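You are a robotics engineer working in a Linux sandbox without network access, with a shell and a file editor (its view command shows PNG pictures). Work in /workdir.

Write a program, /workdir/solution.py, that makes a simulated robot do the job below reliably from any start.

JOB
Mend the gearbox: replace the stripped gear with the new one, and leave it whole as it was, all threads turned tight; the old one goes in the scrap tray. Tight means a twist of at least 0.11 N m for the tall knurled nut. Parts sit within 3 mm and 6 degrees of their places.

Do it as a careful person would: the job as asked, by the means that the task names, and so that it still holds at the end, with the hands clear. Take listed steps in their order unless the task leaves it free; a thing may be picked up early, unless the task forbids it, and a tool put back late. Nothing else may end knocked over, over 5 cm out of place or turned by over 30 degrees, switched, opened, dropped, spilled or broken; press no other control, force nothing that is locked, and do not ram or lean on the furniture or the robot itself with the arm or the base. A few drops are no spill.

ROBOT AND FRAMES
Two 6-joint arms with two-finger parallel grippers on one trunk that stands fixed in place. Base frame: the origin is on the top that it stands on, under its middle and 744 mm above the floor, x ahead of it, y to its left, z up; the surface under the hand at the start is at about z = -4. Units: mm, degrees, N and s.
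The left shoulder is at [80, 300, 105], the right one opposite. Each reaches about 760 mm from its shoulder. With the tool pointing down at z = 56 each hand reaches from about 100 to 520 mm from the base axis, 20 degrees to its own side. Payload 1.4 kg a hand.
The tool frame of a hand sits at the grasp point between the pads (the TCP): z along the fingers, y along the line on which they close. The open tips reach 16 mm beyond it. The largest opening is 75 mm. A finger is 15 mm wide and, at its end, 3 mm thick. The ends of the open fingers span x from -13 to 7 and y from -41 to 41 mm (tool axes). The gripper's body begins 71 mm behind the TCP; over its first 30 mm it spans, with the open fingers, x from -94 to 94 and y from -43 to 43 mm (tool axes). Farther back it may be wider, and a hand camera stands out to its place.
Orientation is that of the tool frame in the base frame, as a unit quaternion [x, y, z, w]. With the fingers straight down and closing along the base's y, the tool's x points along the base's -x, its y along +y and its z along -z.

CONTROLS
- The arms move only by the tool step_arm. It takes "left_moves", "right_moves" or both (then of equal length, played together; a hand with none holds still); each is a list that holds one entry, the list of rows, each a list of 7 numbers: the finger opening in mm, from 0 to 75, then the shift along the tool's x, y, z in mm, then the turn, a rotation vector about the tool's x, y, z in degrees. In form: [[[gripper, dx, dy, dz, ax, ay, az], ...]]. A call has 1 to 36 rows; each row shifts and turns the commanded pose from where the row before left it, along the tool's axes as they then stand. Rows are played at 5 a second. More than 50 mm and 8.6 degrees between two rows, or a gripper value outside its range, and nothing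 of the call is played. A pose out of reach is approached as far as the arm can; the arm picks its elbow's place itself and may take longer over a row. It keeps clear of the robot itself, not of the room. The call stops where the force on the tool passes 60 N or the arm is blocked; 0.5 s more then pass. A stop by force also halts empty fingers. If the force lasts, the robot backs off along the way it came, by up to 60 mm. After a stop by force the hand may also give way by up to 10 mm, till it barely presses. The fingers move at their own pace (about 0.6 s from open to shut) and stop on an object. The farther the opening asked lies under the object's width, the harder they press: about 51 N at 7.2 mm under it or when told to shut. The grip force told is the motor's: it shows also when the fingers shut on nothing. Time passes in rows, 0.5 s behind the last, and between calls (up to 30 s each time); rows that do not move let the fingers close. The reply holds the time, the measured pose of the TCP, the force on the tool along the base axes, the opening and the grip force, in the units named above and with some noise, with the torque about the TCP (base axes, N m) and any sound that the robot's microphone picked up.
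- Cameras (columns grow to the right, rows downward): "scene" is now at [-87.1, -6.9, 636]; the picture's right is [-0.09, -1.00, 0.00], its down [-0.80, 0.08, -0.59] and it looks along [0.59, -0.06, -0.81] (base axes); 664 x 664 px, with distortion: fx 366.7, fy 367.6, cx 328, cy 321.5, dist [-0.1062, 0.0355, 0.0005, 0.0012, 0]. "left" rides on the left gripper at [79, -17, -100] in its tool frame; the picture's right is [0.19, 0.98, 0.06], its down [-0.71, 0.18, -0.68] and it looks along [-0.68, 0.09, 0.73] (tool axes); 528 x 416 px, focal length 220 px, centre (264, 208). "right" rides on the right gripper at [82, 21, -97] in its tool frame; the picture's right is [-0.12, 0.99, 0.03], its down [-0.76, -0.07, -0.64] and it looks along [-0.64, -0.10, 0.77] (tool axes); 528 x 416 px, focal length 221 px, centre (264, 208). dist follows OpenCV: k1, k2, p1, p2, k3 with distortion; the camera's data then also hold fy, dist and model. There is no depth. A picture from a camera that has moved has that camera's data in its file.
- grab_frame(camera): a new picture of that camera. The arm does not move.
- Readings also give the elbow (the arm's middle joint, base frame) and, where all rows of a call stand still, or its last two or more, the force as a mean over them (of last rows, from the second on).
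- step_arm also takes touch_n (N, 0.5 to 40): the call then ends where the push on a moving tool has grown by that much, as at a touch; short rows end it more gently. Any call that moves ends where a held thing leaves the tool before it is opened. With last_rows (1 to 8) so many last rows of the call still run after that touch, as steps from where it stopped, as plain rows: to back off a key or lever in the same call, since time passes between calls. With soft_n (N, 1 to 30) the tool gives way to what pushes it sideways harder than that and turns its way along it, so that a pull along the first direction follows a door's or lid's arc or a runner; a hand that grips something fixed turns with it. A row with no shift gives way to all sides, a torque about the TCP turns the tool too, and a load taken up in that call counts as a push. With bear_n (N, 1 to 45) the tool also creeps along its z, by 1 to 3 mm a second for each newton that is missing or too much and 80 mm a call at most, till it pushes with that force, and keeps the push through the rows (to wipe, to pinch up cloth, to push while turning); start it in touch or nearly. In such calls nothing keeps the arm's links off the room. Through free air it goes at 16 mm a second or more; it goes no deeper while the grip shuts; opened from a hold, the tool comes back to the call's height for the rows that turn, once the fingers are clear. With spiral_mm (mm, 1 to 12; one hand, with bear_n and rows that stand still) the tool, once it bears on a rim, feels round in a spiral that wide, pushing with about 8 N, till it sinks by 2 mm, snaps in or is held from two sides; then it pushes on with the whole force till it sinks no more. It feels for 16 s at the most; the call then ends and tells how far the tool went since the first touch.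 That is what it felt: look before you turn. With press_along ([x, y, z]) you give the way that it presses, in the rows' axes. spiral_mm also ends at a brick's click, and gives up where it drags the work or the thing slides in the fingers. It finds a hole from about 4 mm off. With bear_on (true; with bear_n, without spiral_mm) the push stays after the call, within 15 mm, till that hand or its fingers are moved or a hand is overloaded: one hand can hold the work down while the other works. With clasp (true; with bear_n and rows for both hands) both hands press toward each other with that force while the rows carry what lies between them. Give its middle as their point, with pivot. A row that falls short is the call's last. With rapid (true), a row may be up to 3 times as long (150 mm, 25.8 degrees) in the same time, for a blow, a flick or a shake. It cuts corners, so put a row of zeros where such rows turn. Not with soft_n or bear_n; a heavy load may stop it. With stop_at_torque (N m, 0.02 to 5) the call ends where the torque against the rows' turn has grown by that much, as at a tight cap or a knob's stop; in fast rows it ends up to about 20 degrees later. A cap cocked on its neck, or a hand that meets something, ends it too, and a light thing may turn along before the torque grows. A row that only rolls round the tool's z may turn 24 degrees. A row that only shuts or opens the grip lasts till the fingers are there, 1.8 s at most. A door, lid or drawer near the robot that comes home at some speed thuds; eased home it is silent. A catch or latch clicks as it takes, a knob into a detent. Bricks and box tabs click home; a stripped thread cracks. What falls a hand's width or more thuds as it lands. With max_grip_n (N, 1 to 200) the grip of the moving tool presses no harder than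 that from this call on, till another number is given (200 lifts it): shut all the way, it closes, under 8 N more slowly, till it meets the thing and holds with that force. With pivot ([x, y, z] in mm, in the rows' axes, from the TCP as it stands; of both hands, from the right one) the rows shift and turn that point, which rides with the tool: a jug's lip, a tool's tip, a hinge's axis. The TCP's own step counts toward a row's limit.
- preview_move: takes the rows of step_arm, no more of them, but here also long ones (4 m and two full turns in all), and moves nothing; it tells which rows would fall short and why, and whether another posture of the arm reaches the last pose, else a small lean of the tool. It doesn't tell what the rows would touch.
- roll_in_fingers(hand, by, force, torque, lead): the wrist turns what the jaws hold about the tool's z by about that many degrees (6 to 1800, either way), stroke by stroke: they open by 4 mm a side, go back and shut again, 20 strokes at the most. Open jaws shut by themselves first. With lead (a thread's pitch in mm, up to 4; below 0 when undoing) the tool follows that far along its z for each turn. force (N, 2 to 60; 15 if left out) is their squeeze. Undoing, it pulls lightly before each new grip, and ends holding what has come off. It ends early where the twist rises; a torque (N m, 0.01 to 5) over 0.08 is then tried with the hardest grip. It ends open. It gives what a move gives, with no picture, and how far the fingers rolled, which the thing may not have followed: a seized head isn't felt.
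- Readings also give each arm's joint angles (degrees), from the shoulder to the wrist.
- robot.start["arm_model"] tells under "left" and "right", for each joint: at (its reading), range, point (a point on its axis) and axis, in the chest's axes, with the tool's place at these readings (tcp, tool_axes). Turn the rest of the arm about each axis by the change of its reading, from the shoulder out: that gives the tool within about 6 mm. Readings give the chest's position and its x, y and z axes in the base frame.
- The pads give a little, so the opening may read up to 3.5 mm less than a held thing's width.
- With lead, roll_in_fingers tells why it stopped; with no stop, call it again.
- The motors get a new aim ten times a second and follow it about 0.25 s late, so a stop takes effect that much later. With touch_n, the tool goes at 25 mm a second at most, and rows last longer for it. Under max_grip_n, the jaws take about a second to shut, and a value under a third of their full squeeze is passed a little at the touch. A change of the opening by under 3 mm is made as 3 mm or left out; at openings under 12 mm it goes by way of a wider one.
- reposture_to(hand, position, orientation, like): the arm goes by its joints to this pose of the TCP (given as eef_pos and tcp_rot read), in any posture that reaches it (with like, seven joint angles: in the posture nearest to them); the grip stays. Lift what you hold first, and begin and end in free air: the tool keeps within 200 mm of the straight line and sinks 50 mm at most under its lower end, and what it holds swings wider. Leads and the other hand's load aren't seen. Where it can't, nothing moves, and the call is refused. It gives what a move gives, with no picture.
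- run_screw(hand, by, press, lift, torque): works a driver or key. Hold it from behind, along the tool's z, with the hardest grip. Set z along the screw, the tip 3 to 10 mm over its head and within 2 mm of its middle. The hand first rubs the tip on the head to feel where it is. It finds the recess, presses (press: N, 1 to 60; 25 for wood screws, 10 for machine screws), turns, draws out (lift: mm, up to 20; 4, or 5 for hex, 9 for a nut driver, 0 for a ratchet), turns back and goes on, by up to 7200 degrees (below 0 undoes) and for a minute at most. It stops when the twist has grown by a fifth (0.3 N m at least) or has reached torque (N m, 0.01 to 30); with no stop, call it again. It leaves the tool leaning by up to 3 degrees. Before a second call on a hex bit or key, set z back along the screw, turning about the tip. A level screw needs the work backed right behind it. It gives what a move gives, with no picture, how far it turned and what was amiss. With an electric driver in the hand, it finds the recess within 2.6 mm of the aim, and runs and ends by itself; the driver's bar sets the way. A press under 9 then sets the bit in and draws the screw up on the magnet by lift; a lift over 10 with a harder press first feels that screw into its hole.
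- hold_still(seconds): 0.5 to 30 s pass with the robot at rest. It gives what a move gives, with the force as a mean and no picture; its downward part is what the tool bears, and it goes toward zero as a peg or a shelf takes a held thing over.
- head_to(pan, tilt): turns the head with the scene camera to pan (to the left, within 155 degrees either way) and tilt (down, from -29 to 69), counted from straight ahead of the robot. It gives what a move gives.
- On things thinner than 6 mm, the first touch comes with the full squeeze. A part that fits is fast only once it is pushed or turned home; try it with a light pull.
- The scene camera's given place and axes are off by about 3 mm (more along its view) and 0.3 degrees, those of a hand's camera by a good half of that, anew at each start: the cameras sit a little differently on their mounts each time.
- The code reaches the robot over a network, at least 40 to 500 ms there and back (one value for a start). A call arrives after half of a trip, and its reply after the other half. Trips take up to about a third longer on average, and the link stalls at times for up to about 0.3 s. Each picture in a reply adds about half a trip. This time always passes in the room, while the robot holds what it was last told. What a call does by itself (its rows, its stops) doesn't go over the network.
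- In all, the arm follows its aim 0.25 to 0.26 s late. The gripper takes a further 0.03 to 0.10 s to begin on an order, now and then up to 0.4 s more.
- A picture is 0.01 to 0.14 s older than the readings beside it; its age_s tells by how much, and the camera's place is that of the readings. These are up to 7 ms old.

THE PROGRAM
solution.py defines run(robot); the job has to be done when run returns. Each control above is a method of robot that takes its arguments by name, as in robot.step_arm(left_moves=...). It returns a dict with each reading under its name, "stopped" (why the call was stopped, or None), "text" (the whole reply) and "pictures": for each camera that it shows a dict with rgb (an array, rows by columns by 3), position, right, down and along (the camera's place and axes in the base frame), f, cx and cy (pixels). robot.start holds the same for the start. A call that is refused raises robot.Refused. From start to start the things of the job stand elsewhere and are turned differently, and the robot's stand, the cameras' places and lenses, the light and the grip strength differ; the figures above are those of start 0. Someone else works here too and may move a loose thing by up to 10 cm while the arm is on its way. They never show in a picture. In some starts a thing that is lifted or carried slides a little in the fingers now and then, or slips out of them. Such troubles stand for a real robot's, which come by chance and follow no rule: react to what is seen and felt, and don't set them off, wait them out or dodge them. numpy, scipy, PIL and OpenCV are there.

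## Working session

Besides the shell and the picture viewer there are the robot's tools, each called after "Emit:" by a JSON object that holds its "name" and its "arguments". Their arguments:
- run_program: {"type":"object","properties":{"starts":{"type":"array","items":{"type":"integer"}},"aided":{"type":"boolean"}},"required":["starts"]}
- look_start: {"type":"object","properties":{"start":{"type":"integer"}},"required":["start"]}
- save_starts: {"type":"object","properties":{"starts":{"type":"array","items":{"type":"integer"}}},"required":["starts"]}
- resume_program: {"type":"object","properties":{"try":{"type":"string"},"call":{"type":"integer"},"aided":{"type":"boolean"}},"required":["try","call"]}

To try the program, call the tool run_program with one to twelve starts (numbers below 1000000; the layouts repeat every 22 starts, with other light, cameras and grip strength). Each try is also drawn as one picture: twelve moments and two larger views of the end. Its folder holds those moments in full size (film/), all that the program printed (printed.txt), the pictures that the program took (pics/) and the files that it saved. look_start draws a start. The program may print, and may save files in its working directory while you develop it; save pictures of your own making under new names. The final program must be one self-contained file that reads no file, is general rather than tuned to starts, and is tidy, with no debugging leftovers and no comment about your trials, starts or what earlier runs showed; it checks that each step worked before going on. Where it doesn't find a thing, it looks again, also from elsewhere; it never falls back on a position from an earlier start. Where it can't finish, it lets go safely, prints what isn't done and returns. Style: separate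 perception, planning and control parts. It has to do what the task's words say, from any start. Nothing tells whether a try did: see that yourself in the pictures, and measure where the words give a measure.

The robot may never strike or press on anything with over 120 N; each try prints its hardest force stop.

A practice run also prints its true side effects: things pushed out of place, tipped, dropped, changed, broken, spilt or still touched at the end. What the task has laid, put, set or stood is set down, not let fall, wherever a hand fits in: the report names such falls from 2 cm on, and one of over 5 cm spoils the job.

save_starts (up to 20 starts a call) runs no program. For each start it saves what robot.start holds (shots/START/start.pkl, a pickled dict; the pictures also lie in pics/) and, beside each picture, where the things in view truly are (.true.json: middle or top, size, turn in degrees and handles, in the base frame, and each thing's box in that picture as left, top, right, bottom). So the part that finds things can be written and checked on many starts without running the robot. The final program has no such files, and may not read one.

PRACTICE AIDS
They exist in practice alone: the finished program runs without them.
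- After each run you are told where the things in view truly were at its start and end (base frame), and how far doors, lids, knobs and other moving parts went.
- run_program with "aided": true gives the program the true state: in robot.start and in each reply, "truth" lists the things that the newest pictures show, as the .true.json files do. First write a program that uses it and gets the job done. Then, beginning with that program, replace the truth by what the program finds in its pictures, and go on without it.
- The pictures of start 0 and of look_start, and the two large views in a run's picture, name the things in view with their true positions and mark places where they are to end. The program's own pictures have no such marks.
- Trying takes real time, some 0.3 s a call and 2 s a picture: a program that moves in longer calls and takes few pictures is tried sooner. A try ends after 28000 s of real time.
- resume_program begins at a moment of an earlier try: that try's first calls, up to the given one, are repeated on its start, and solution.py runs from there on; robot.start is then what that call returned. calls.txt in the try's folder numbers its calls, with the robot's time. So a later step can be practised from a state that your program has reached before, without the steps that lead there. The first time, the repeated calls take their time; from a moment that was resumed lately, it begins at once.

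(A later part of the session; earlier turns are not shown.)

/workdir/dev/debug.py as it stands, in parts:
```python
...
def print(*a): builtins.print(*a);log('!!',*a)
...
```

Emit:
{"name": "run_program", "arguments": {"starts": [183,184,185,186,187,188,189,190,191,192,193,194]}}

```text
start 183: the program ran to its end; ended at 875 s after 680 calls; force stops 0; side effects: none; picture: runs/041_start183/film.png
truly, at the start (base frame, mm): new gear middle [367.0, 88.0, 5.0], turned 80.0 degrees; gearbox lid middle [269.0, 116.0, 76.0], turned -91.0 degrees; tall knurled nut middle [270.0, 163.0, 79.0], turned -91.0 degrees; tall knurled nut middle [267.0, 68.0, 79.0], turned -91.0 degrees; scrap top [369.0, -94.0, -3.0], turned -91.0 degrees; scrap tray middle [369.0, -94.0, 6.0], turned -91.0 degrees; gearbox leaflet middle [557.0, 73.0, 127.0], turned -98.0 degrees
truly, at the end (base frame, mm): gearbox lid middle [269.0, 116.0, 76.0], turned -91.0 degrees; tall knurled nut middle [270.0, 163.0, 79.0], turned 139.0 degrees; tall knurled nut middle [267.0, 68.0, 79.0], turned 124.0 degrees; stripped gear middle [369.0, -93.0, 8.0], turned 171.0 degrees; scrap top [369.0, -94.0, -3.0], turned -91.0 degrees; scrap tray middle [369.0, -94.0, 6.0], turned -91.0 degrees; gearbox leaflet middle [557.0, 73.0, 127.0], turned -98.0 degrees
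The inner nut is tight, at 0.59 N m.
The outer nut is tight, at 0.61 N m.
The gearbox is mended.

start 184: the program ran to its end; ended at 854 s after 718 calls; force stops 0; side effects: none; picture: runs/041_start184/film.png
truly, at the start (base frame, mm): new gear middle [172.0, -117.0, 2.0], turned -82.0 degrees; gearbox lid middle [255.0, 15.0, 72.0], turned -94.0 degrees; tall knurled nut middle [258.0, 62.0, 75.0], turned -94.0 degrees; tall knurled nut middle [251.0, -31.0, 76.0], turned -153.0 degrees; scrap top [290.0, -179.0, -6.0], turned 18.0 degrees; scrap tray middle [290.0, -179.0, 4.0], turned 18.0 degrees; gearbox leaflet middle [522.0, -49.0, 118.0], turned -103.0 degrees
truly, at the end (base frame, mm): gearbox lid middle [255.0, 16.0, 72.0], turned -94.0 degrees; tall knurled nut middle [258.0, 62.0, 75.0], turned -121.0 degrees; tall knurled nut middle [251.0, -31.0, 75.0], turned 75.0 degrees; stripped gear middle [293.0, -177.0, 6.0], turned 136.0 degrees; scrap top [290.0, -179.0, -6.0], turned 18.0 degrees; scrap tray middle [290.0, -179.0, 4.0], turned 18.0 degrees; gearbox leaflet middle [522.0, -49.0, 118.0], turned -103.0 degrees
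The inner nut is tight, at 0.32 N m.
The outer nut is tight, at 0.29 N m.
The gearbox is mended.

start 185: the program ran to its end; ended at 1065 s after 779 calls; force stops 0; side effects: none; picture: runs/041_start185/film.png
truly, at the start (base frame, mm): new gear middle [225.0, -4.0, 8.0], turned 69.0 degrees; gearbox lid middle [310.0, 70.0, 75.0], turned -96.0 degrees; tall knurled nut middle [315.0, 115.0, 78.0], turned 63.0 degrees; tall knurled nut middle [305.0, 25.0, 78.0], turned -96.0 degrees; scrap top [339.0, -98.0, 0.0], turned 87.0 degrees; scrap tray middle [339.0, -98.0, 10.0], turned 87.0 degrees; gearbox leaflet middle [567.0, 15.0, 134.0], turned -92.0 degrees
truly, at the end (base frame, mm): gearbox lid middle [310.0, 71.0, 75.0], turned -97.0 degrees; tall knurled nut middle [315.0, 115.0, 78.0], turned -77.0 degrees; tall knurled nut middle [305.0, 25.0, 78.0], turned 124.0 degrees; stripped gear middle [338.0, -99.0, 11.0], turned -14.0 degrees; scrap top [339.0, -98.0, 0.0], turned 87.0 degrees; scrap tray middle [339.0, -98.0, 10.0], turned 87.0 degrees
The inner nut is tight, at 0.30 N m.
The outer nut is tight, at 0.25 N m.
The gearbox is mended.

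start 186: the program ran to its end; ended at 853 s after 645 calls; force stops 0; side effects: none; picture: runs/041_start186/film.png
truly, at the start (base frame, mm): new gear middle [17.0, 136.0, 9.0], turned 69.0 degrees; gearbox lid middle [252.0, 134.0, 76.0], turned -85.0 degrees; tall knurled nut middle [248.0, 178.0, 79.0], turned -85.0 degrees; tall knurled nut middle [255.0, 89.0, 80.0], turned 108.0 degrees; scrap top [326.0, -26.0, 2.0], turned -100.0 degrees; gearbox leaflet middle [575.0, 90.0, 136.0], turned -87.0 degrees; scrap tray middle [326.0, -26.0, 12.0], turned -100.0 degrees
truly, at the end (base frame, mm): gearbox lid middle [251.0, 134.0, 76.0], turned -85.0 degrees; tall knurled nut middle [248.0, 178.0, 79.0], turned -110.0 degrees; tall knurled nut middle [255.0, 89.0, 79.0], turned -14.0 degrees; stripped gear middle [327.0, -27.0, 13.0], turned -101.0 degrees; scrap top [326.0, -26.0, 2.0], turned -100.0 degrees; scrap tray middle [326.0, -26.0, 12.0], turned -100.0 degrees; gearbox leaflet middle [575.0, 90.0, 136.0], turned -87.0 degrees
The inner nut is tight, at 0.64 N m.
Trouble: the outer nut isn't where it should be.
The outer nut is tight, at 0.43 N m.
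The gearbox is mended.

start 187: the program ran to its end; ended at 917 s after 705 calls; force stops 0; side effects: none; picture: runs/041_start187/film.png
truly, at the start (base frame, mm): new gear middle [209.0, 88.0, 10.0], turned 0.0 degrees; gearbox lid middle [332.0, 87.0, 79.0], turned -94.0 degrees; tall knurled nut middle [335.0, 134.0, 82.0], turned -94.0 degrees; tall knurled nut middle [329.0, 41.0, 84.0], turned 109.0 degrees; scrap top [330.0, -128.0, 2.0], turned -133.0 degrees; scrap tray middle [330.0, -128.0, 12.0], turned -133.0 degrees; gearbox leaflet middle [604.0, -26.0, 135.0], turned -88.0 degrees
truly, at the end (base frame, mm): gearbox lid middle [331.0, 88.0, 79.0], turned -94.0 degrees; tall knurled nut middle [335.0, 134.0, 82.0], turned -28.0 degrees; tall knurled nut middle [329.0, 41.0, 82.0], turned -101.0 degrees; stripped gear middle [331.0, -131.0, 14.0], turned -15.0 degrees; scrap top [330.0, -128.0, 2.0], turned -133.0 degrees; scrap tray middle [330.0, -128.0, 12.0], turned -133.0 degrees
The inner nut is tight, at 0.23 N m.
The outer nut is tight, at 0.21 N m.
The gearbox is mended.

start 188: the program ran to its end; ended at 848 s after 636 calls; force stops 0; side effects: none; picture: runs/041_start188/film.png
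truly, at the start (base frame, mm): new gear middle [155.0, -85.0, 7.0], turned -167.0 degrees; gearbox lid middle [321.0, 111.0, 75.0], turned -89.0 degrees; tall knurled nut middle [320.0, 157.0, 78.0], turned -89.0 degrees; tall knurled nut middle [321.0, 66.0, 78.0], turned 13.0 degrees; scrap top [418.0, -108.0, -1.0], turned -88.0 degrees; scrap tray middle [418.0, -108.0, 9.0], turned -88.0 degrees; gearbox leaflet middle [601.0, 163.0, 122.0], turned -84.0 degrees
truly, at the end (base frame, mm): gearbox lid middle [321.0, 111.0, 75.0], turned -90.0 degrees; tall knurled nut middle [320.0, 157.0, 78.0], turned 176.0 degrees; tall knurled nut middle [321.0, 66.0, 78.0], turned -111.0 degrees; stripped gear middle [418.0, -110.0, 11.0], turned -90.0 degrees; scrap top [418.0, -108.0, -1.0], turned -88.0 degrees; scrap tray middle [418.0, -108.0, 9.0], turned -88.0 degrees; gearbox leaflet middle [601.0, 163.0, 122.0], turned -84.0 degrees
The inner nut is tight, at 0.42 N m.
The outer nut is tight, at 0.39 N m.
The gearbox is mended.

start 189: the program ran to its end; ended at 817 s after 646 calls; force stops 0; side effects: none; picture: runs/041_start189/film.png
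truly, at the start (base frame, mm): new gear middle [134.0, 24.0, 3.0], turned -22.0 degrees; gearbox lid middle [295.0, 27.0, 75.0], turned -87.0 degrees; tall knurled nut middle [293.0, 74.0, 79.0], turned 7.0 degrees; tall knurled nut middle [298.0, -21.0, 78.0], turned 174.0 degrees; scrap top [379.0, -154.0, -5.0], turned -70.0 degrees; scrap tray middle [379.0, -154.0, 4.0], turned -70.0 degrees; gearbox leaflet middle [612.0, -4.0, 122.0], turned -84.0 degrees
truly, at the end (base frame, mm): gearbox lid middle [294.0, 26.0, 75.0], turned -87.0 degrees; tall knurled nut middle [293.0, 74.0, 78.0], turned -52.0 degrees; tall knurled nut middle [298.0, -21.0, 78.0], turned -145.0 degrees; stripped gear middle [379.0, -155.0, 7.0], turned -59.0 degrees; scrap top [379.0, -154.0, -5.0], turned -70.0 degrees; scrap tray middle [379.0, -154.0, 4.0], turned -70.0 degrees
The inner nut is tight, at 0.28 N m.
The outer nut is tight, at 0.35 N m.
The gearbox is mended.

start 190: the program ran to its end; ended at 756 s after 608 calls; force stops 0; side effects: none; picture: runs/041_start190/film.png
truly, at the start (base frame, mm): new gear middle [103.0, -8.0, 7.0], turned 141.0 degrees; gearbox lid middle [212.0, 54.0, 76.0], turned -96.0 degrees; tall knurled nut middle [217.0, 99.0, 80.0], turned -14.0 degrees; tall knurled nut middle [208.0, 8.0, 80.0], turned 177.0 degrees; scrap top [271.0, -84.0, -1.0], turned 92.0 degrees; scrap tray middle [271.0, -84.0, 9.0], turned 92.0 degrees; gearbox leaflet middle [458.0, -70.0, 119.0], turned -98.0 degrees
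truly, at the end (base frame, mm): gearbox lid middle [212.0, 53.0, 76.0], turned -96.0 degrees; tall knurled nut middle [217.0, 99.0, 79.0], turned -162.0 degrees; tall knurled nut middle [208.0, 8.0, 79.0], turned -61.0 degrees; stripped gear middle [270.0, -85.0, 11.0], turned -59.0 degrees; scrap top [271.0, -84.0, -1.0], turned 92.0 degrees; scrap tray middle [271.0, -84.0, 9.0], turned 92.0 degrees; gearbox leaflet middle [458.0, -70.0, 119.0], turned -98.0 degrees
The inner nut is tight, at 0.58 N m.
The outer nut is tight, at 0.36 N m.
The gearbox is mended.

start 191: the program ran to its end; ended at 860 s after 722 calls; force stops 0; side effects: none; picture: runs/041_start191/film.png
truly, at the start (base frame, mm): new gear middle [167.0, -6.0, 8.0], turned -28.0 degrees; gearbox lid middle [232.0, 113.0, 80.0], turned -85.0 degrees; tall knurled nut middle [228.0, 161.0, 82.0], turned -85.0 degrees; tall knurled nut middle [237.0, 66.0, 82.0], turned -85.0 degrees; scrap top [305.0, -20.0, 0.0], turned -82.0 degrees; gearbox leaflet middle [507.0, 102.0, 125.0], turned -93.0 degrees; scrap tray middle [305.0, -20.0, 9.0], turned -82.0 degrees
truly, at the end (base frame, mm): gearbox lid middle [233.0, 114.0, 79.0], turned -85.0 degrees; tall knurled nut middle [228.0, 161.0, 82.0], turned -128.0 degrees; tall knurled nut middle [237.0, 66.0, 82.0], turned -161.0 degrees; stripped gear middle [307.0, -21.0, 12.0], turned -113.0 degrees; scrap top [305.0, -20.0, 0.0], turned -82.0 degrees; gearbox leaflet middle [507.0, 102.0, 125.0], turned -93.0 degrees; scrap tray middle [305.0, -20.0, 9.0], turned -82.0 degrees
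The inner nut is tight, at 0.34 N m.
The outer nut is tight, at 0.22 N m.
The gearbox is mended.

start 192: the program ran to its end; ended at 929 s after 718 calls; force stops 0; side effects: none; picture: runs/041_start192/film.png
truly, at the start (base frame, mm): new gear middle [180.0, 75.0, 6.0], turned -126.0 degrees; gearbox lid middle [267.0, 126.0, 78.0], turned -85.0 degrees; tall knurled nut middle [262.0, 174.0, 81.0], turned 38.0 degrees; tall knurled nut middle [271.0, 79.0, 81.0], turned -85.0 degrees; scrap top [272.0, -48.0, -2.0], turned -98.0 degrees; gearbox leaflet middle [537.0, 199.0, 118.0], turned -93.0 degrees; scrap tray middle [272.0, -48.0, 8.0], turned -98.0 degrees
truly, at the end (base frame, mm): gearbox lid middle [266.0, 127.0, 78.0], turned -85.0 degrees; tall knurled nut middle [262.0, 174.0, 81.0], turned -131.0 degrees; tall knurled nut middle [271.0, 79.0, 81.0], turned -24.0 degrees; stripped gear middle [276.0, -48.0, 10.0], turned -98.0 degrees; scrap top [272.0, -48.0, -2.0], turned -98.0 degrees; gearbox leaflet middle [537.0, 199.0, 118.0], turned -93.0 degrees; scrap tray middle [272.0, -48.0, 8.0], turned -98.0 degrees
The inner nut is tight, at 0.26 N m.
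Trouble: the outer nut isn't where it should be.
The outer nut is tight, at 0.23 N m.
The gearbox is mended.

start 193: the program ran to its end; ended at 742 s after 620 calls; force stops 0; side effects: none; picture: runs/041_start193/film.png
truly, at the start (base frame, mm): new gear middle [172.0, -29.0, 4.0], turned 65.0 degrees; gearbox lid middle [304.0, 128.0, 73.0], turned -84.0 degrees; tall knurled nut middle [299.0, 175.0, 76.0], turned -84.0 degrees; tall knurled nut middle [309.0, 82.0, 76.0], turned -84.0 degrees; scrap top [387.0, -30.0, -4.0], turned 65.0 degrees; gearbox leaflet middle [602.0, 166.0, 126.0], turned -91.0 degrees; scrap tray middle [387.0, -30.0, 6.0], turned 65.0 degrees
truly, at the end (base frame, mm): gearbox lid middle [303.0, 129.0, 73.0], turned -84.0 degrees; tall knurled nut middle [299.0, 175.0, 76.0], turned 24.0 degrees; tall knurled nut middle [309.0, 82.0, 76.0], turned 130.0 degrees; stripped gear middle [389.0, -26.0, 7.0], turned -116.0 degrees; scrap top [387.0, -30.0, -4.0], turned 65.0 degrees; scrap tray middle [387.0, -30.0, 6.0], turned 65.0 degrees; gearbox leaflet middle [602.0, 166.0, 126.0], turned -91.0 degrees
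The inner nut is tight, at 0.35 N m.
The outer nut is tight, at 0.38 N m.
The gearbox is mended.

start 194: the program ran to its end; ended at 745 s after 633 calls; force stops 0; side effects: none; picture: runs/041_start194/film.png
truly, at the start (base frame, mm): new gear middle [187.0, 34.0, 9.0], turned -142.0 degrees; gearbox lid middle [300.0, 90.0, 76.0], turned -93.0 degrees; tall knurled nut middle [302.0, 135.0, 81.0], turned 176.0 degrees; tall knurled nut middle [297.0, 45.0, 81.0], turned -135.0 degrees; scrap top [286.0, -58.0, 2.0], turned -94.0 degrees; scrap tray middle [286.0, -58.0, 12.0], turned -94.0 degrees; gearbox leaflet middle [545.0, 36.0, 133.0], turned -108.0 degrees
truly, at the end (base frame, mm): gearbox lid middle [299.0, 90.0, 76.0], turned -93.0 degrees; tall knurled nut middle [302.0, 135.0, 79.0], turned 137.0 degrees; tall knurled nut middle [297.0, 45.0, 79.0], turned 164.0 degrees; stripped gear middle [288.0, -58.0, 13.0], turned -134.0 degrees; scrap top [286.0, -58.0, 2.0], turned -94.0 degrees; scrap tray middle [286.0, -58.0, 12.0], turned -94.0 degrees; gearbox leaflet middle [545.0, 36.0, 133.0], turned -108.0 degrees
Trouble: the left hand fell short of its aim.
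The inner nut is tight, at 0.75 N m.
The outer nut is tight, at 0.43 N m.
The gearbox is mended.
```

```bash
cd /workdir && cmp solution.py bak/solution_041.py && echo unchanged; ls -d runs/04* | cut -d_ -f1 | sort | uniq -c
```

```text
unchanged
     12 runs/040
     12 runs/041
```

Emit:
{"name": "run_program", "arguments": {"starts": [195,196,197,198,199,200,201,202,203,204]}}

```text
start 195: the program ran to its end; ended at 732 s after 597 calls; force stops 0; side effects: none; picture: runs/042_start195/film.png
truly, at the start (base frame, mm): new gear middle [265.0, 194.0, 4.0], turned 51.0 degrees; gearbox lid middle [251.0, 45.0, 73.0], turned -129.0 degrees; tall knurled nut middle [280.0, 81.0, 77.0], turned -40.0 degrees; tall knurled nut middle [222.0, 10.0, 77.0], turned 72.0 degrees; scrap top [108.0, -126.0, -3.0], turned 82.0 degrees; scrap tray middle [108.0, -126.0, 7.0], turned 82.0 degrees; gearbox leaflet middle [491.0, -81.0, 128.0], turned -138.0 degrees
truly, at the end (base frame, mm): gearbox lid middle [251.0, 46.0, 73.0], turned -129.0 degrees; tall knurled nut middle [280.0, 81.0, 76.0], turned -129.0 degrees; tall knurled nut middle [222.0, 10.0, 76.0], turned 67.0 degrees; stripped gear middle [111.0, -128.0, 8.0], turned -77.0 degrees; scrap top [108.0, -126.0, -3.0], turned 82.0 degrees; scrap tray middle [108.0, -126.0, 7.0], turned 82.0 degrees; gearbox leaflet middle [491.0, -81.0, 128.0], turned -138.0 degrees
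The inner nut is tight, at 0.43 N m.
The outer nut is tight, at 0.31 N m.
The gearbox is mended.

start 196: the program ran to its end; ended at 860 s after 752 calls; force stops 0; side effects: none; picture: runs/042_start196/film.png
truly, at the start (base frame, mm): new gear middle [414.0, 143.0, 7.0], turned -37.0 degrees; gearbox lid middle [314.0, 29.0, 78.0], turned -84.0 degrees; tall knurled nut middle [309.0, 76.0, 81.0], turned -84.0 degrees; tall knurled nut middle [319.0, -18.0, 81.0], turned -84.0 degrees; scrap top [434.0, -152.0, -1.0], turned -70.0 degrees; scrap tray middle [434.0, -152.0, 8.0], turned -70.0 degrees; gearbox leaflet middle [619.0, 103.0, 127.0], turned -79.0 degrees
truly, at the end (base frame, mm): gearbox lid middle [314.0, 28.0, 78.0], turned -83.0 degrees; tall knurled nut middle [309.0, 76.0, 81.0], turned -130.0 degrees; tall knurled nut middle [319.0, -18.0, 81.0], turned -150.0 degrees; stripped gear middle [434.0, -156.0, 11.0], turned 1.0 degrees; scrap top [434.0, -152.0, -1.0], turned -70.0 degrees; scrap tray middle [434.0, -152.0, 8.0], turned -70.0 degrees
Trouble: the lid isn't where it should be.
The inner nut is tight, at 0.42 N m.
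The outer nut is tight, at 0.37 N m.
The gearbox is mended.

start 197: the program ran to its end; ended at 926 s after 632 calls; force stops 0; side effects: none; picture: runs/042_start197/film.png
truly, at the start (base frame, mm): new gear middle [230.0, -135.0, 2.0], turned -112.0 degrees; gearbox lid middle [280.0, 121.0, 69.0], turned -91.0 degrees; tall knurled nut middle [281.0, 166.0, 73.0], turned 14.0 degrees; tall knurled nut middle [280.0, 76.0, 73.0], turned 127.0 degrees; scrap top [318.0, -15.0, -6.0], turned 102.0 degrees; gearbox leaflet middle [520.0, 52.0, 117.0], turned -83.0 degrees; scrap tray middle [318.0, -15.0, 4.0], turned 102.0 degrees
truly, at the end (base frame, mm): gearbox lid middle [280.0, 121.0, 69.0], turned -91.0 degrees; tall knurled nut middle [281.0, 166.0, 72.0], turned -47.0 degrees; tall knurled nut middle [280.0, 76.0, 72.0], turned -177.0 degrees; stripped gear middle [319.0, -15.0, 6.0], turned -108.0 degrees; scrap top [318.0, -15.0, -6.0], turned 102.0 degrees; scrap tray middle [318.0, -15.0, 4.0], turned 102.0 degrees; gearbox leaflet middle [520.0, 52.0, 117.0], turned -83.0 degrees
The inner nut is tight, at 0.46 N m.
The outer nut is tight, at 0.56 N m.
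The gearbox is mended.

start 198: the program ran to its end; ended at 756 s after 612 calls; force stops 0; side effects: none; picture: runs/042_start198/film.png
truly, at the start (base frame, mm): new gear middle [262.0, -15.0, 7.0], turned 78.0 degrees; gearbox lid middle [326.0, 124.0, 75.0], turned -96.0 degrees; tall knurled nut middle [332.0, 169.0, 78.0], turned -96.0 degrees; tall knurled nut middle [321.0, 79.0, 78.0], turned -96.0 degrees; scrap top [388.0, -29.0, 0.0], turned 103.0 degrees; scrap tray middle [388.0, -29.0, 9.0], turned 103.0 degrees; gearbox leaflet middle [614.0, 94.0, 124.0], turned -86.0 degrees
truly, at the end (base frame, mm): gearbox lid middle [327.0, 123.0, 75.0], turned -97.0 degrees; tall knurled nut middle [332.0, 169.0, 78.0], turned -179.0 degrees; tall knurled nut middle [321.0, 79.0, 78.0], turned 110.0 degrees; stripped gear middle [389.0, -30.0, 11.0], turned 173.0 degrees; scrap top [388.0, -29.0, 0.0], turned 103.0 degrees; scrap tray middle [388.0, -29.0, 9.0], turned 103.0 degrees
The inner nut is tight, at 0.54 N m.
The outer nut is tight, at 0.49 N m.
The gearbox is mended.

start 199: the program ran to its end; ended at 905 s after 713 calls; force stops 0; side effects: none; picture: runs/042_start199/film.png
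truly, at the start (base frame, mm): new gear middle [214.0, -42.0, 9.0], turned 79.0 degrees; gearbox lid middle [325.0, 55.0, 80.0], turned -91.0 degrees; tall knurled nut middle [326.0, 102.0, 84.0], turned 52.0 degrees; tall knurled nut middle [324.0, 7.0, 84.0], turned 138.0 degrees; scrap top [380.0, -131.0, 1.0], turned -148.0 degrees; scrap tray middle [380.0, -131.0, 10.0], turned -148.0 degrees; gearbox leaflet middle [586.0, 149.0, 123.0], turned -93.0 degrees
truly, at the end (base frame, mm): gearbox lid middle [326.0, 54.0, 80.0], turned -92.0 degrees; tall knurled nut middle [326.0, 102.0, 83.0], turned 169.0 degrees; tall knurled nut middle [324.0, 7.0, 83.0], turned 63.0 degrees; stripped gear middle [383.0, -133.0, 13.0], turned 132.0 degrees; scrap top [380.0, -131.0, 1.0], turned -148.0 degrees; scrap tray middle [380.0, -131.0, 10.0], turned -148.0 degrees; gearbox leaflet middle [586.0, 149.0, 123.0], turned -93.0 degrees
The inner nut is tight, at 0.37 N m.
The outer nut is tight, at 0.58 N m.
The gearbox is mended.

start 200: the program ran to its end; ended at 1262 s after 802 calls; force stops 0; side effects: none; picture: runs/042_start200/film.png
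truly, at the start (base frame, mm): new gear middle [136.0, -21.0, 2.0], turned -174.0 degrees; gearbox lid middle [228.0, 48.0, 72.0], turned -85.0 degrees; tall knurled nut middle [225.0, 94.0, 75.0], turned -85.0 degrees; tall knurled nut middle [232.0, 1.0, 75.0], turned -85.0 degrees; scrap top [335.0, -157.0, -5.0], turned -85.0 degrees; scrap tray middle [335.0, -157.0, 4.0], turned -85.0 degrees; gearbox leaflet middle [513.0, 88.0, 130.0], turned -92.0 degrees
truly, at the end (base frame, mm): gearbox lid middle [229.0, 48.0, 72.0], turned -85.0 degrees; tall knurled nut middle [225.0, 94.0, 75.0], turned -136.0 degrees; tall knurled nut middle [232.0, 1.0, 75.0], turned -156.0 degrees; stripped gear middle [335.0, -156.0, 6.0], turned -136.0 degrees; scrap top [335.0, -157.0, -5.0], turned -85.0 degrees; scrap tray middle [335.0, -157.0, 4.0], turned -85.0 degrees; gearbox leaflet middle [513.0, 88.0, 130.0], turned -92.0 degrees
The inner nut is tight, at 0.32 N m.
The outer nut is tight, at 0.26 N m.
The gearbox is mended.

start 201: the program ran to its end; ended at 941 s after 669 calls; force stops 0; side effects: none; picture: runs/042_start201/film.png
truly, at the start (base frame, mm): new gear middle [88.0, -98.0, 4.0], turned -69.0 degrees; gearbox lid middle [301.0, 47.0, 74.0], turned -83.0 degrees; tall knurled nut middle [295.0, 93.0, 76.0], turned -83.0 degrees; tall knurled nut middle [306.0, 1.0, 76.0], turned -83.0 degrees; scrap top [388.0, -82.0, -4.0], turned -11.0 degrees; gearbox leaflet middle [526.0, 232.0, 125.0], turned -87.0 degrees; scrap tray middle [388.0, -82.0, 6.0], turned -11.0 degrees
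truly, at the end (base frame, mm): gearbox lid middle [300.0, 46.0, 74.0], turned -83.0 degrees; tall knurled nut middle [295.0, 93.0, 76.0], turned -158.0 degrees; tall knurled nut middle [306.0, 1.0, 76.0], turned -104.0 degrees; stripped gear middle [389.0, -81.0, 8.0], turned 159.0 degrees; scrap top [388.0, -82.0, -4.0], turned -11.0 degrees; gearbox leaflet middle [526.0, 232.0, 125.0], turned -87.0 degrees; scrap tray middle [388.0, -82.0, 6.0], turned -11.0 degrees
The inner nut is tight, at 0.43 N m.
The outer nut is tight, at 0.60 N m.
The gearbox is mended.

start 202: the program ran to its end; ended at 933 s after 707 calls; force stops 0; side effects: none; picture: runs/042_start202/film.png
truly, at the start (base frame, mm): new gear middle [217.0, 112.0, 6.0], turned 177.0 degrees; gearbox lid middle [289.0, 142.0, 78.0], turned -87.0 degrees; tall knurled nut middle [287.0, 189.0, 82.0], turned 153.0 degrees; tall knurled nut middle [292.0, 94.0, 82.0], turned 94.0 degrees; scrap top [369.0, 4.0, -2.0], turned -163.0 degrees; gearbox leaflet middle [589.0, 135.0, 125.0], turned -88.0 degrees; scrap tray middle [369.0, 4.0, 8.0], turned -163.0 degrees
truly, at the end (base frame, mm): gearbox lid middle [289.0, 142.0, 77.0], turned -87.0 degrees; tall knurled nut middle [287.0, 189.0, 80.0], turned -10.0 degrees; tall knurled nut middle [292.0, 94.0, 80.0], turned -153.0 degrees; stripped gear middle [370.0, 4.0, 10.0], turned -104.0 degrees; scrap top [369.0, 4.0, -2.0], turned -163.0 degrees; scrap tray middle [369.0, 4.0, 8.0], turned -163.0 degrees; gearbox leaflet middle [589.0, 135.0, 125.0], turned -88.0 degrees
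The inner nut is tight, at 0.32 N m.
The outer nut is tight, at 0.34 N m.
The gearbox is mended.

start 203: the program ran to its end; ended at 950 s after 699 calls; force stops 0; side effects: none; picture: runs/042_start203/film.png
truly, at the start (base frame, mm): new gear middle [225.0, 32.0, 11.0], turned 131.0 degrees; gearbox lid middle [274.0, 107.0, 77.0], turned -91.0 degrees; tall knurled nut middle [275.0, 151.0, 81.0], turned 70.0 degrees; tall knurled nut middle [273.0, 62.0, 80.0], turned -91.0 degrees; scrap top [359.0, -94.0, 3.0], turned -88.0 degrees; gearbox leaflet middle [567.0, 239.0, 131.0], turned -95.0 degrees; scrap tray middle [359.0, -94.0, 13.0], turned -88.0 degrees
truly, at the end (base frame, mm): gearbox lid middle [273.0, 107.0, 77.0], turned -92.0 degrees; tall knurled nut middle [275.0, 151.0, 80.0], turned 134.0 degrees; tall knurled nut middle [273.0, 62.0, 80.0], turned 85.0 degrees; stripped gear middle [359.0, -98.0, 15.0], turned 1.0 degrees; scrap top [359.0, -94.0, 3.0], turned -88.0 degrees; scrap tray middle [359.0, -94.0, 13.0], turned -88.0 degrees; gearbox leaflet middle [567.0, 239.0, 131.0], turned -95.0 degrees
Trouble: the lid isn't where it should be.
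The inner nut is tight, at 0.48 N m.
The outer nut is tight, at 0.62 N m.
The gearbox is mended.

start 204: the program ran to its end; ended at 805 s after 666 calls; force stops 0; side effects: none; picture: runs/042_start204/film.png
truly, at the start (base frame, mm): new gear middle [240.0, -34.0, 8.0], turned 72.0 degrees; gearbox lid middle [321.0, 46.0, 77.0], turned -87.0 degrees; tall knurled nut middle [319.0, 92.0, 80.0], turned -87.0 degrees; tall knurled nut middle [323.0, 0.0, 80.0], turned 19.0 degrees; scrap top [427.0, -179.0, 0.0], turned -93.0 degrees; scrap tray middle [427.0, -179.0, 9.0], turned -93.0 degrees; gearbox leaflet middle [577.0, 192.0, 131.0], turned -91.0 degrees
truly, at the end (base frame, mm): gearbox lid middle [321.0, 46.0, 77.0], turned -87.0 degrees; tall knurled nut middle [319.0, 92.0, 80.0], turned -141.0 degrees; tall knurled nut middle [323.0, 0.0, 80.0], turned -106.0 degrees; stripped gear middle [431.0, -182.0, 12.0], turned -112.0 degrees; scrap top [427.0, -179.0, 0.0], turned -93.0 degrees; scrap tray middle [427.0, -179.0, 9.0], turned -93.0 degrees; gearbox leaflet middle [577.0, 192.0, 131.0], turned -91.0 degrees
The inner nut is tight, at 0.18 N m.
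The outer nut is tight, at 0.35 N m.
The gearbox is mended.
```

```bash
cd /workdir && cmp solution.py bak/solution_041.py && echo same && python -m py_compile solution.py && echo compiles && wc -l solution.py && grep -nE "open\(|pickle|truth|imwrite|\.save\(|np\.load" solution.py; ls -d runs/041_* runs/042_*; ls runs/042_* | head -30
```

```text
same
compiles
2312 solution.py
runs/041_start183
runs/041_start184
runs/041_start185
runs/041_start186
runs/041_start187
runs/041_start188
runs/041_start189
runs/041_start190
runs/041_start191
runs/041_start192
runs/041_start193
runs/041_start194
runs/042_start195
runs/042_start196
runs/042_start197
runs/042_start198
runs/042_start199
runs/042_start200
runs/042_start201
runs/042_start202
runs/042_start203
runs/042_start204
runs/042_start195:
calls.txt
film
film.png
pics
printed.txt
solution.py

runs/042_start196:
calls.txt
film
film.png
pics
printed.txt
solution.py

runs/042_start197:
calls.txt
film
film.png
pics
printed.txt
solution.py

runs/042_start198:
calls.txt
film
film.png
pics
printed.txt
```

```bash
cd /workdir && for d in runs/041_* runs/042_*; do if [ -f $d/printed.txt ]; then echo "== $d"; cat $d/printed.txt | cut -c1-200; fi; done | head -200
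```

```text
== runs/041_start183
The inner nut is tight, at 0.59 N m.
The outer nut is tight, at 0.61 N m.
The gearbox is mended.
== runs/041_start184
The inner nut is tight, at 0.32 N m.
The outer nut is tight, at 0.29 N m.
The gearbox is mended.
== runs/041_start185
The inner nut is tight, at 0.30 N m.
The outer nut is tight, at 0.25 N m.
The gearbox is mended.
== runs/041_start186
The inner nut is tight, at 0.64 N m.
Trouble: the outer nut isn't where it should be.
The outer nut is tight, at 0.43 N m.
The gearbox is mended.
== runs/041_start187
The inner nut is tight, at 0.23 N m.
The outer nut is tight, at 0.21 N m.
The gearbox is mended.
== runs/041_start188
The inner nut is tight, at 0.42 N m.
The outer nut is tight, at 0.39 N m.
The gearbox is mended.
== runs/041_start189
The inner nut is tight, at 0.28 N m.
The outer nut is tight, at 0.35 N m.
The gearbox is mended.
== runs/041_start190
The inner nut is tight, at 0.58 N m.
The outer nut is tight, at 0.36 N m.
The gearbox is mended.
== runs/041_start191
The inner nut is tight, at 0.34 N m.
The outer nut is tight, at 0.22 N m.
The gearbox is mended.
== runs/041_start192
The inner nut is tight, at 0.26 N m.
Trouble: the outer nut isn't where it should be.
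The outer nut is tight, at 0.23 N m.
The gearbox is mended.
== runs/041_start193
The inner nut is tight, at 0.35 N m.
The outer nut is tight, at 0.38 N m.
The gearbox is mended.
== runs/041_start194
Trouble: the left hand fell short of its aim.
The inner nut is tight, at 0.75 N m.
The outer nut is tight, at 0.43 N m.
The gearbox is mended.
== runs/042_start195
The inner nut is tight, at 0.43 N m.
The outer nut is tight, at 0.31 N m.
The gearbox is mended.
== runs/042_start196
Trouble: the lid isn't where it should be.
The inner nut is tight, at 0.42 N m.
The outer nut is tight, at 0.37 N m.
The gearbox is mended.
== runs/042_start197
The inner nut is tight, at 0.46 N m.
The outer nut is tight, at 0.56 N m.
The gearbox is mended.
== runs/042_start198
The inner nut is tight, at 0.54 N m.
The outer nut is tight, at 0.49 N m.
The gearbox is mended.
== runs/042_start199
The inner nut is tight, at 0.37 N m.
The outer nut is tight, at 0.58 N m.
The gearbox is mended.
== runs/042_start200
The inner nut is tight, at 0.32 N m.
The outer nut is tight, at 0.26 N m.
The gearbox is mended.
== runs/042_start201
The inner nut is tight, at 0.43 N m.
The outer nut is tight, at 0.60 N m.
The gearbox is mended.
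== runs/042_start202
The inner nut is tight, at 0.32 N m.
The outer nut is tight, at 0.34 N m.
The gearbox is mended.
== runs/042_start203
Trouble: the lid isn't where it should be.
The inner nut is tight, at 0.48 N m.
The outer nut is tight, at 0.62 N m.
The gearbox is mended.
== runs/042_start204
The inner nut is tight, at 0.18 N m.
The outer nut is tight, at 0.35 N m.
The gearbox is mended.
```

```bash
cd /workdir && ls runs/042_start204/film && python -c "
from PIL import Image
import glob
print(Image.open('runs/042_start204/film.png').size)
for f in sorted(glob.glob('runs/042_start204/film/*')): print(f, Image.open(f).size)
"
```

```text
00_0s.png
01_33s.png
02_67s.png
03_102s.png
04_143s.png
05_203s.png
06_255s.png
07_351s.png
08_478s.png
09_591s.png
10_693s.png
11_805s.png
(1280, 1000)
runs/042_start204/film/00_0s.png (640, 400)
runs/042_start204/film/01_33s.png (640, 400)
runs/042_start204/film/02_67s.png (640, 400)
runs/042_start204/film/03_102s.png (640, 400)
runs/042_start204/film/04_143s.png (640, 400)
runs/042_start204/film/05_203s.png (640, 400)
runs/042_start204/film/06_255s.png (640, 400)
runs/042_start204/film/07_351s.png (640, 400)
runs/042_start204/film/08_478s.png (640, 400)
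runs/042_start204/film/09_591s.png (640, 400)
runs/042_start204/film/10_693s.png (640, 400)
runs/042_start204/film/11_805s.png (640, 400)
```

View /workdir/runs/042_start204/film.png

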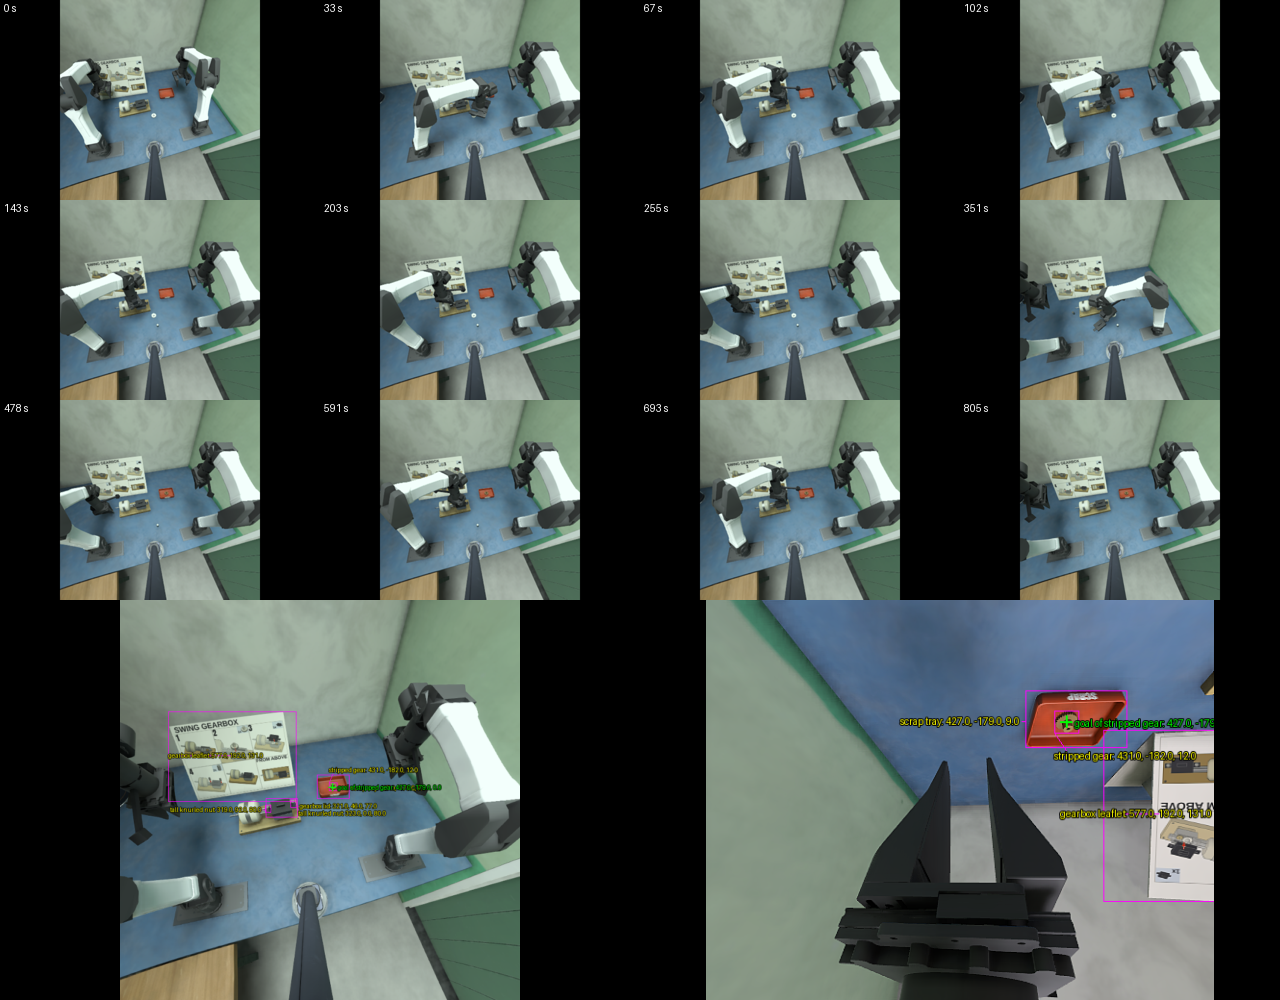

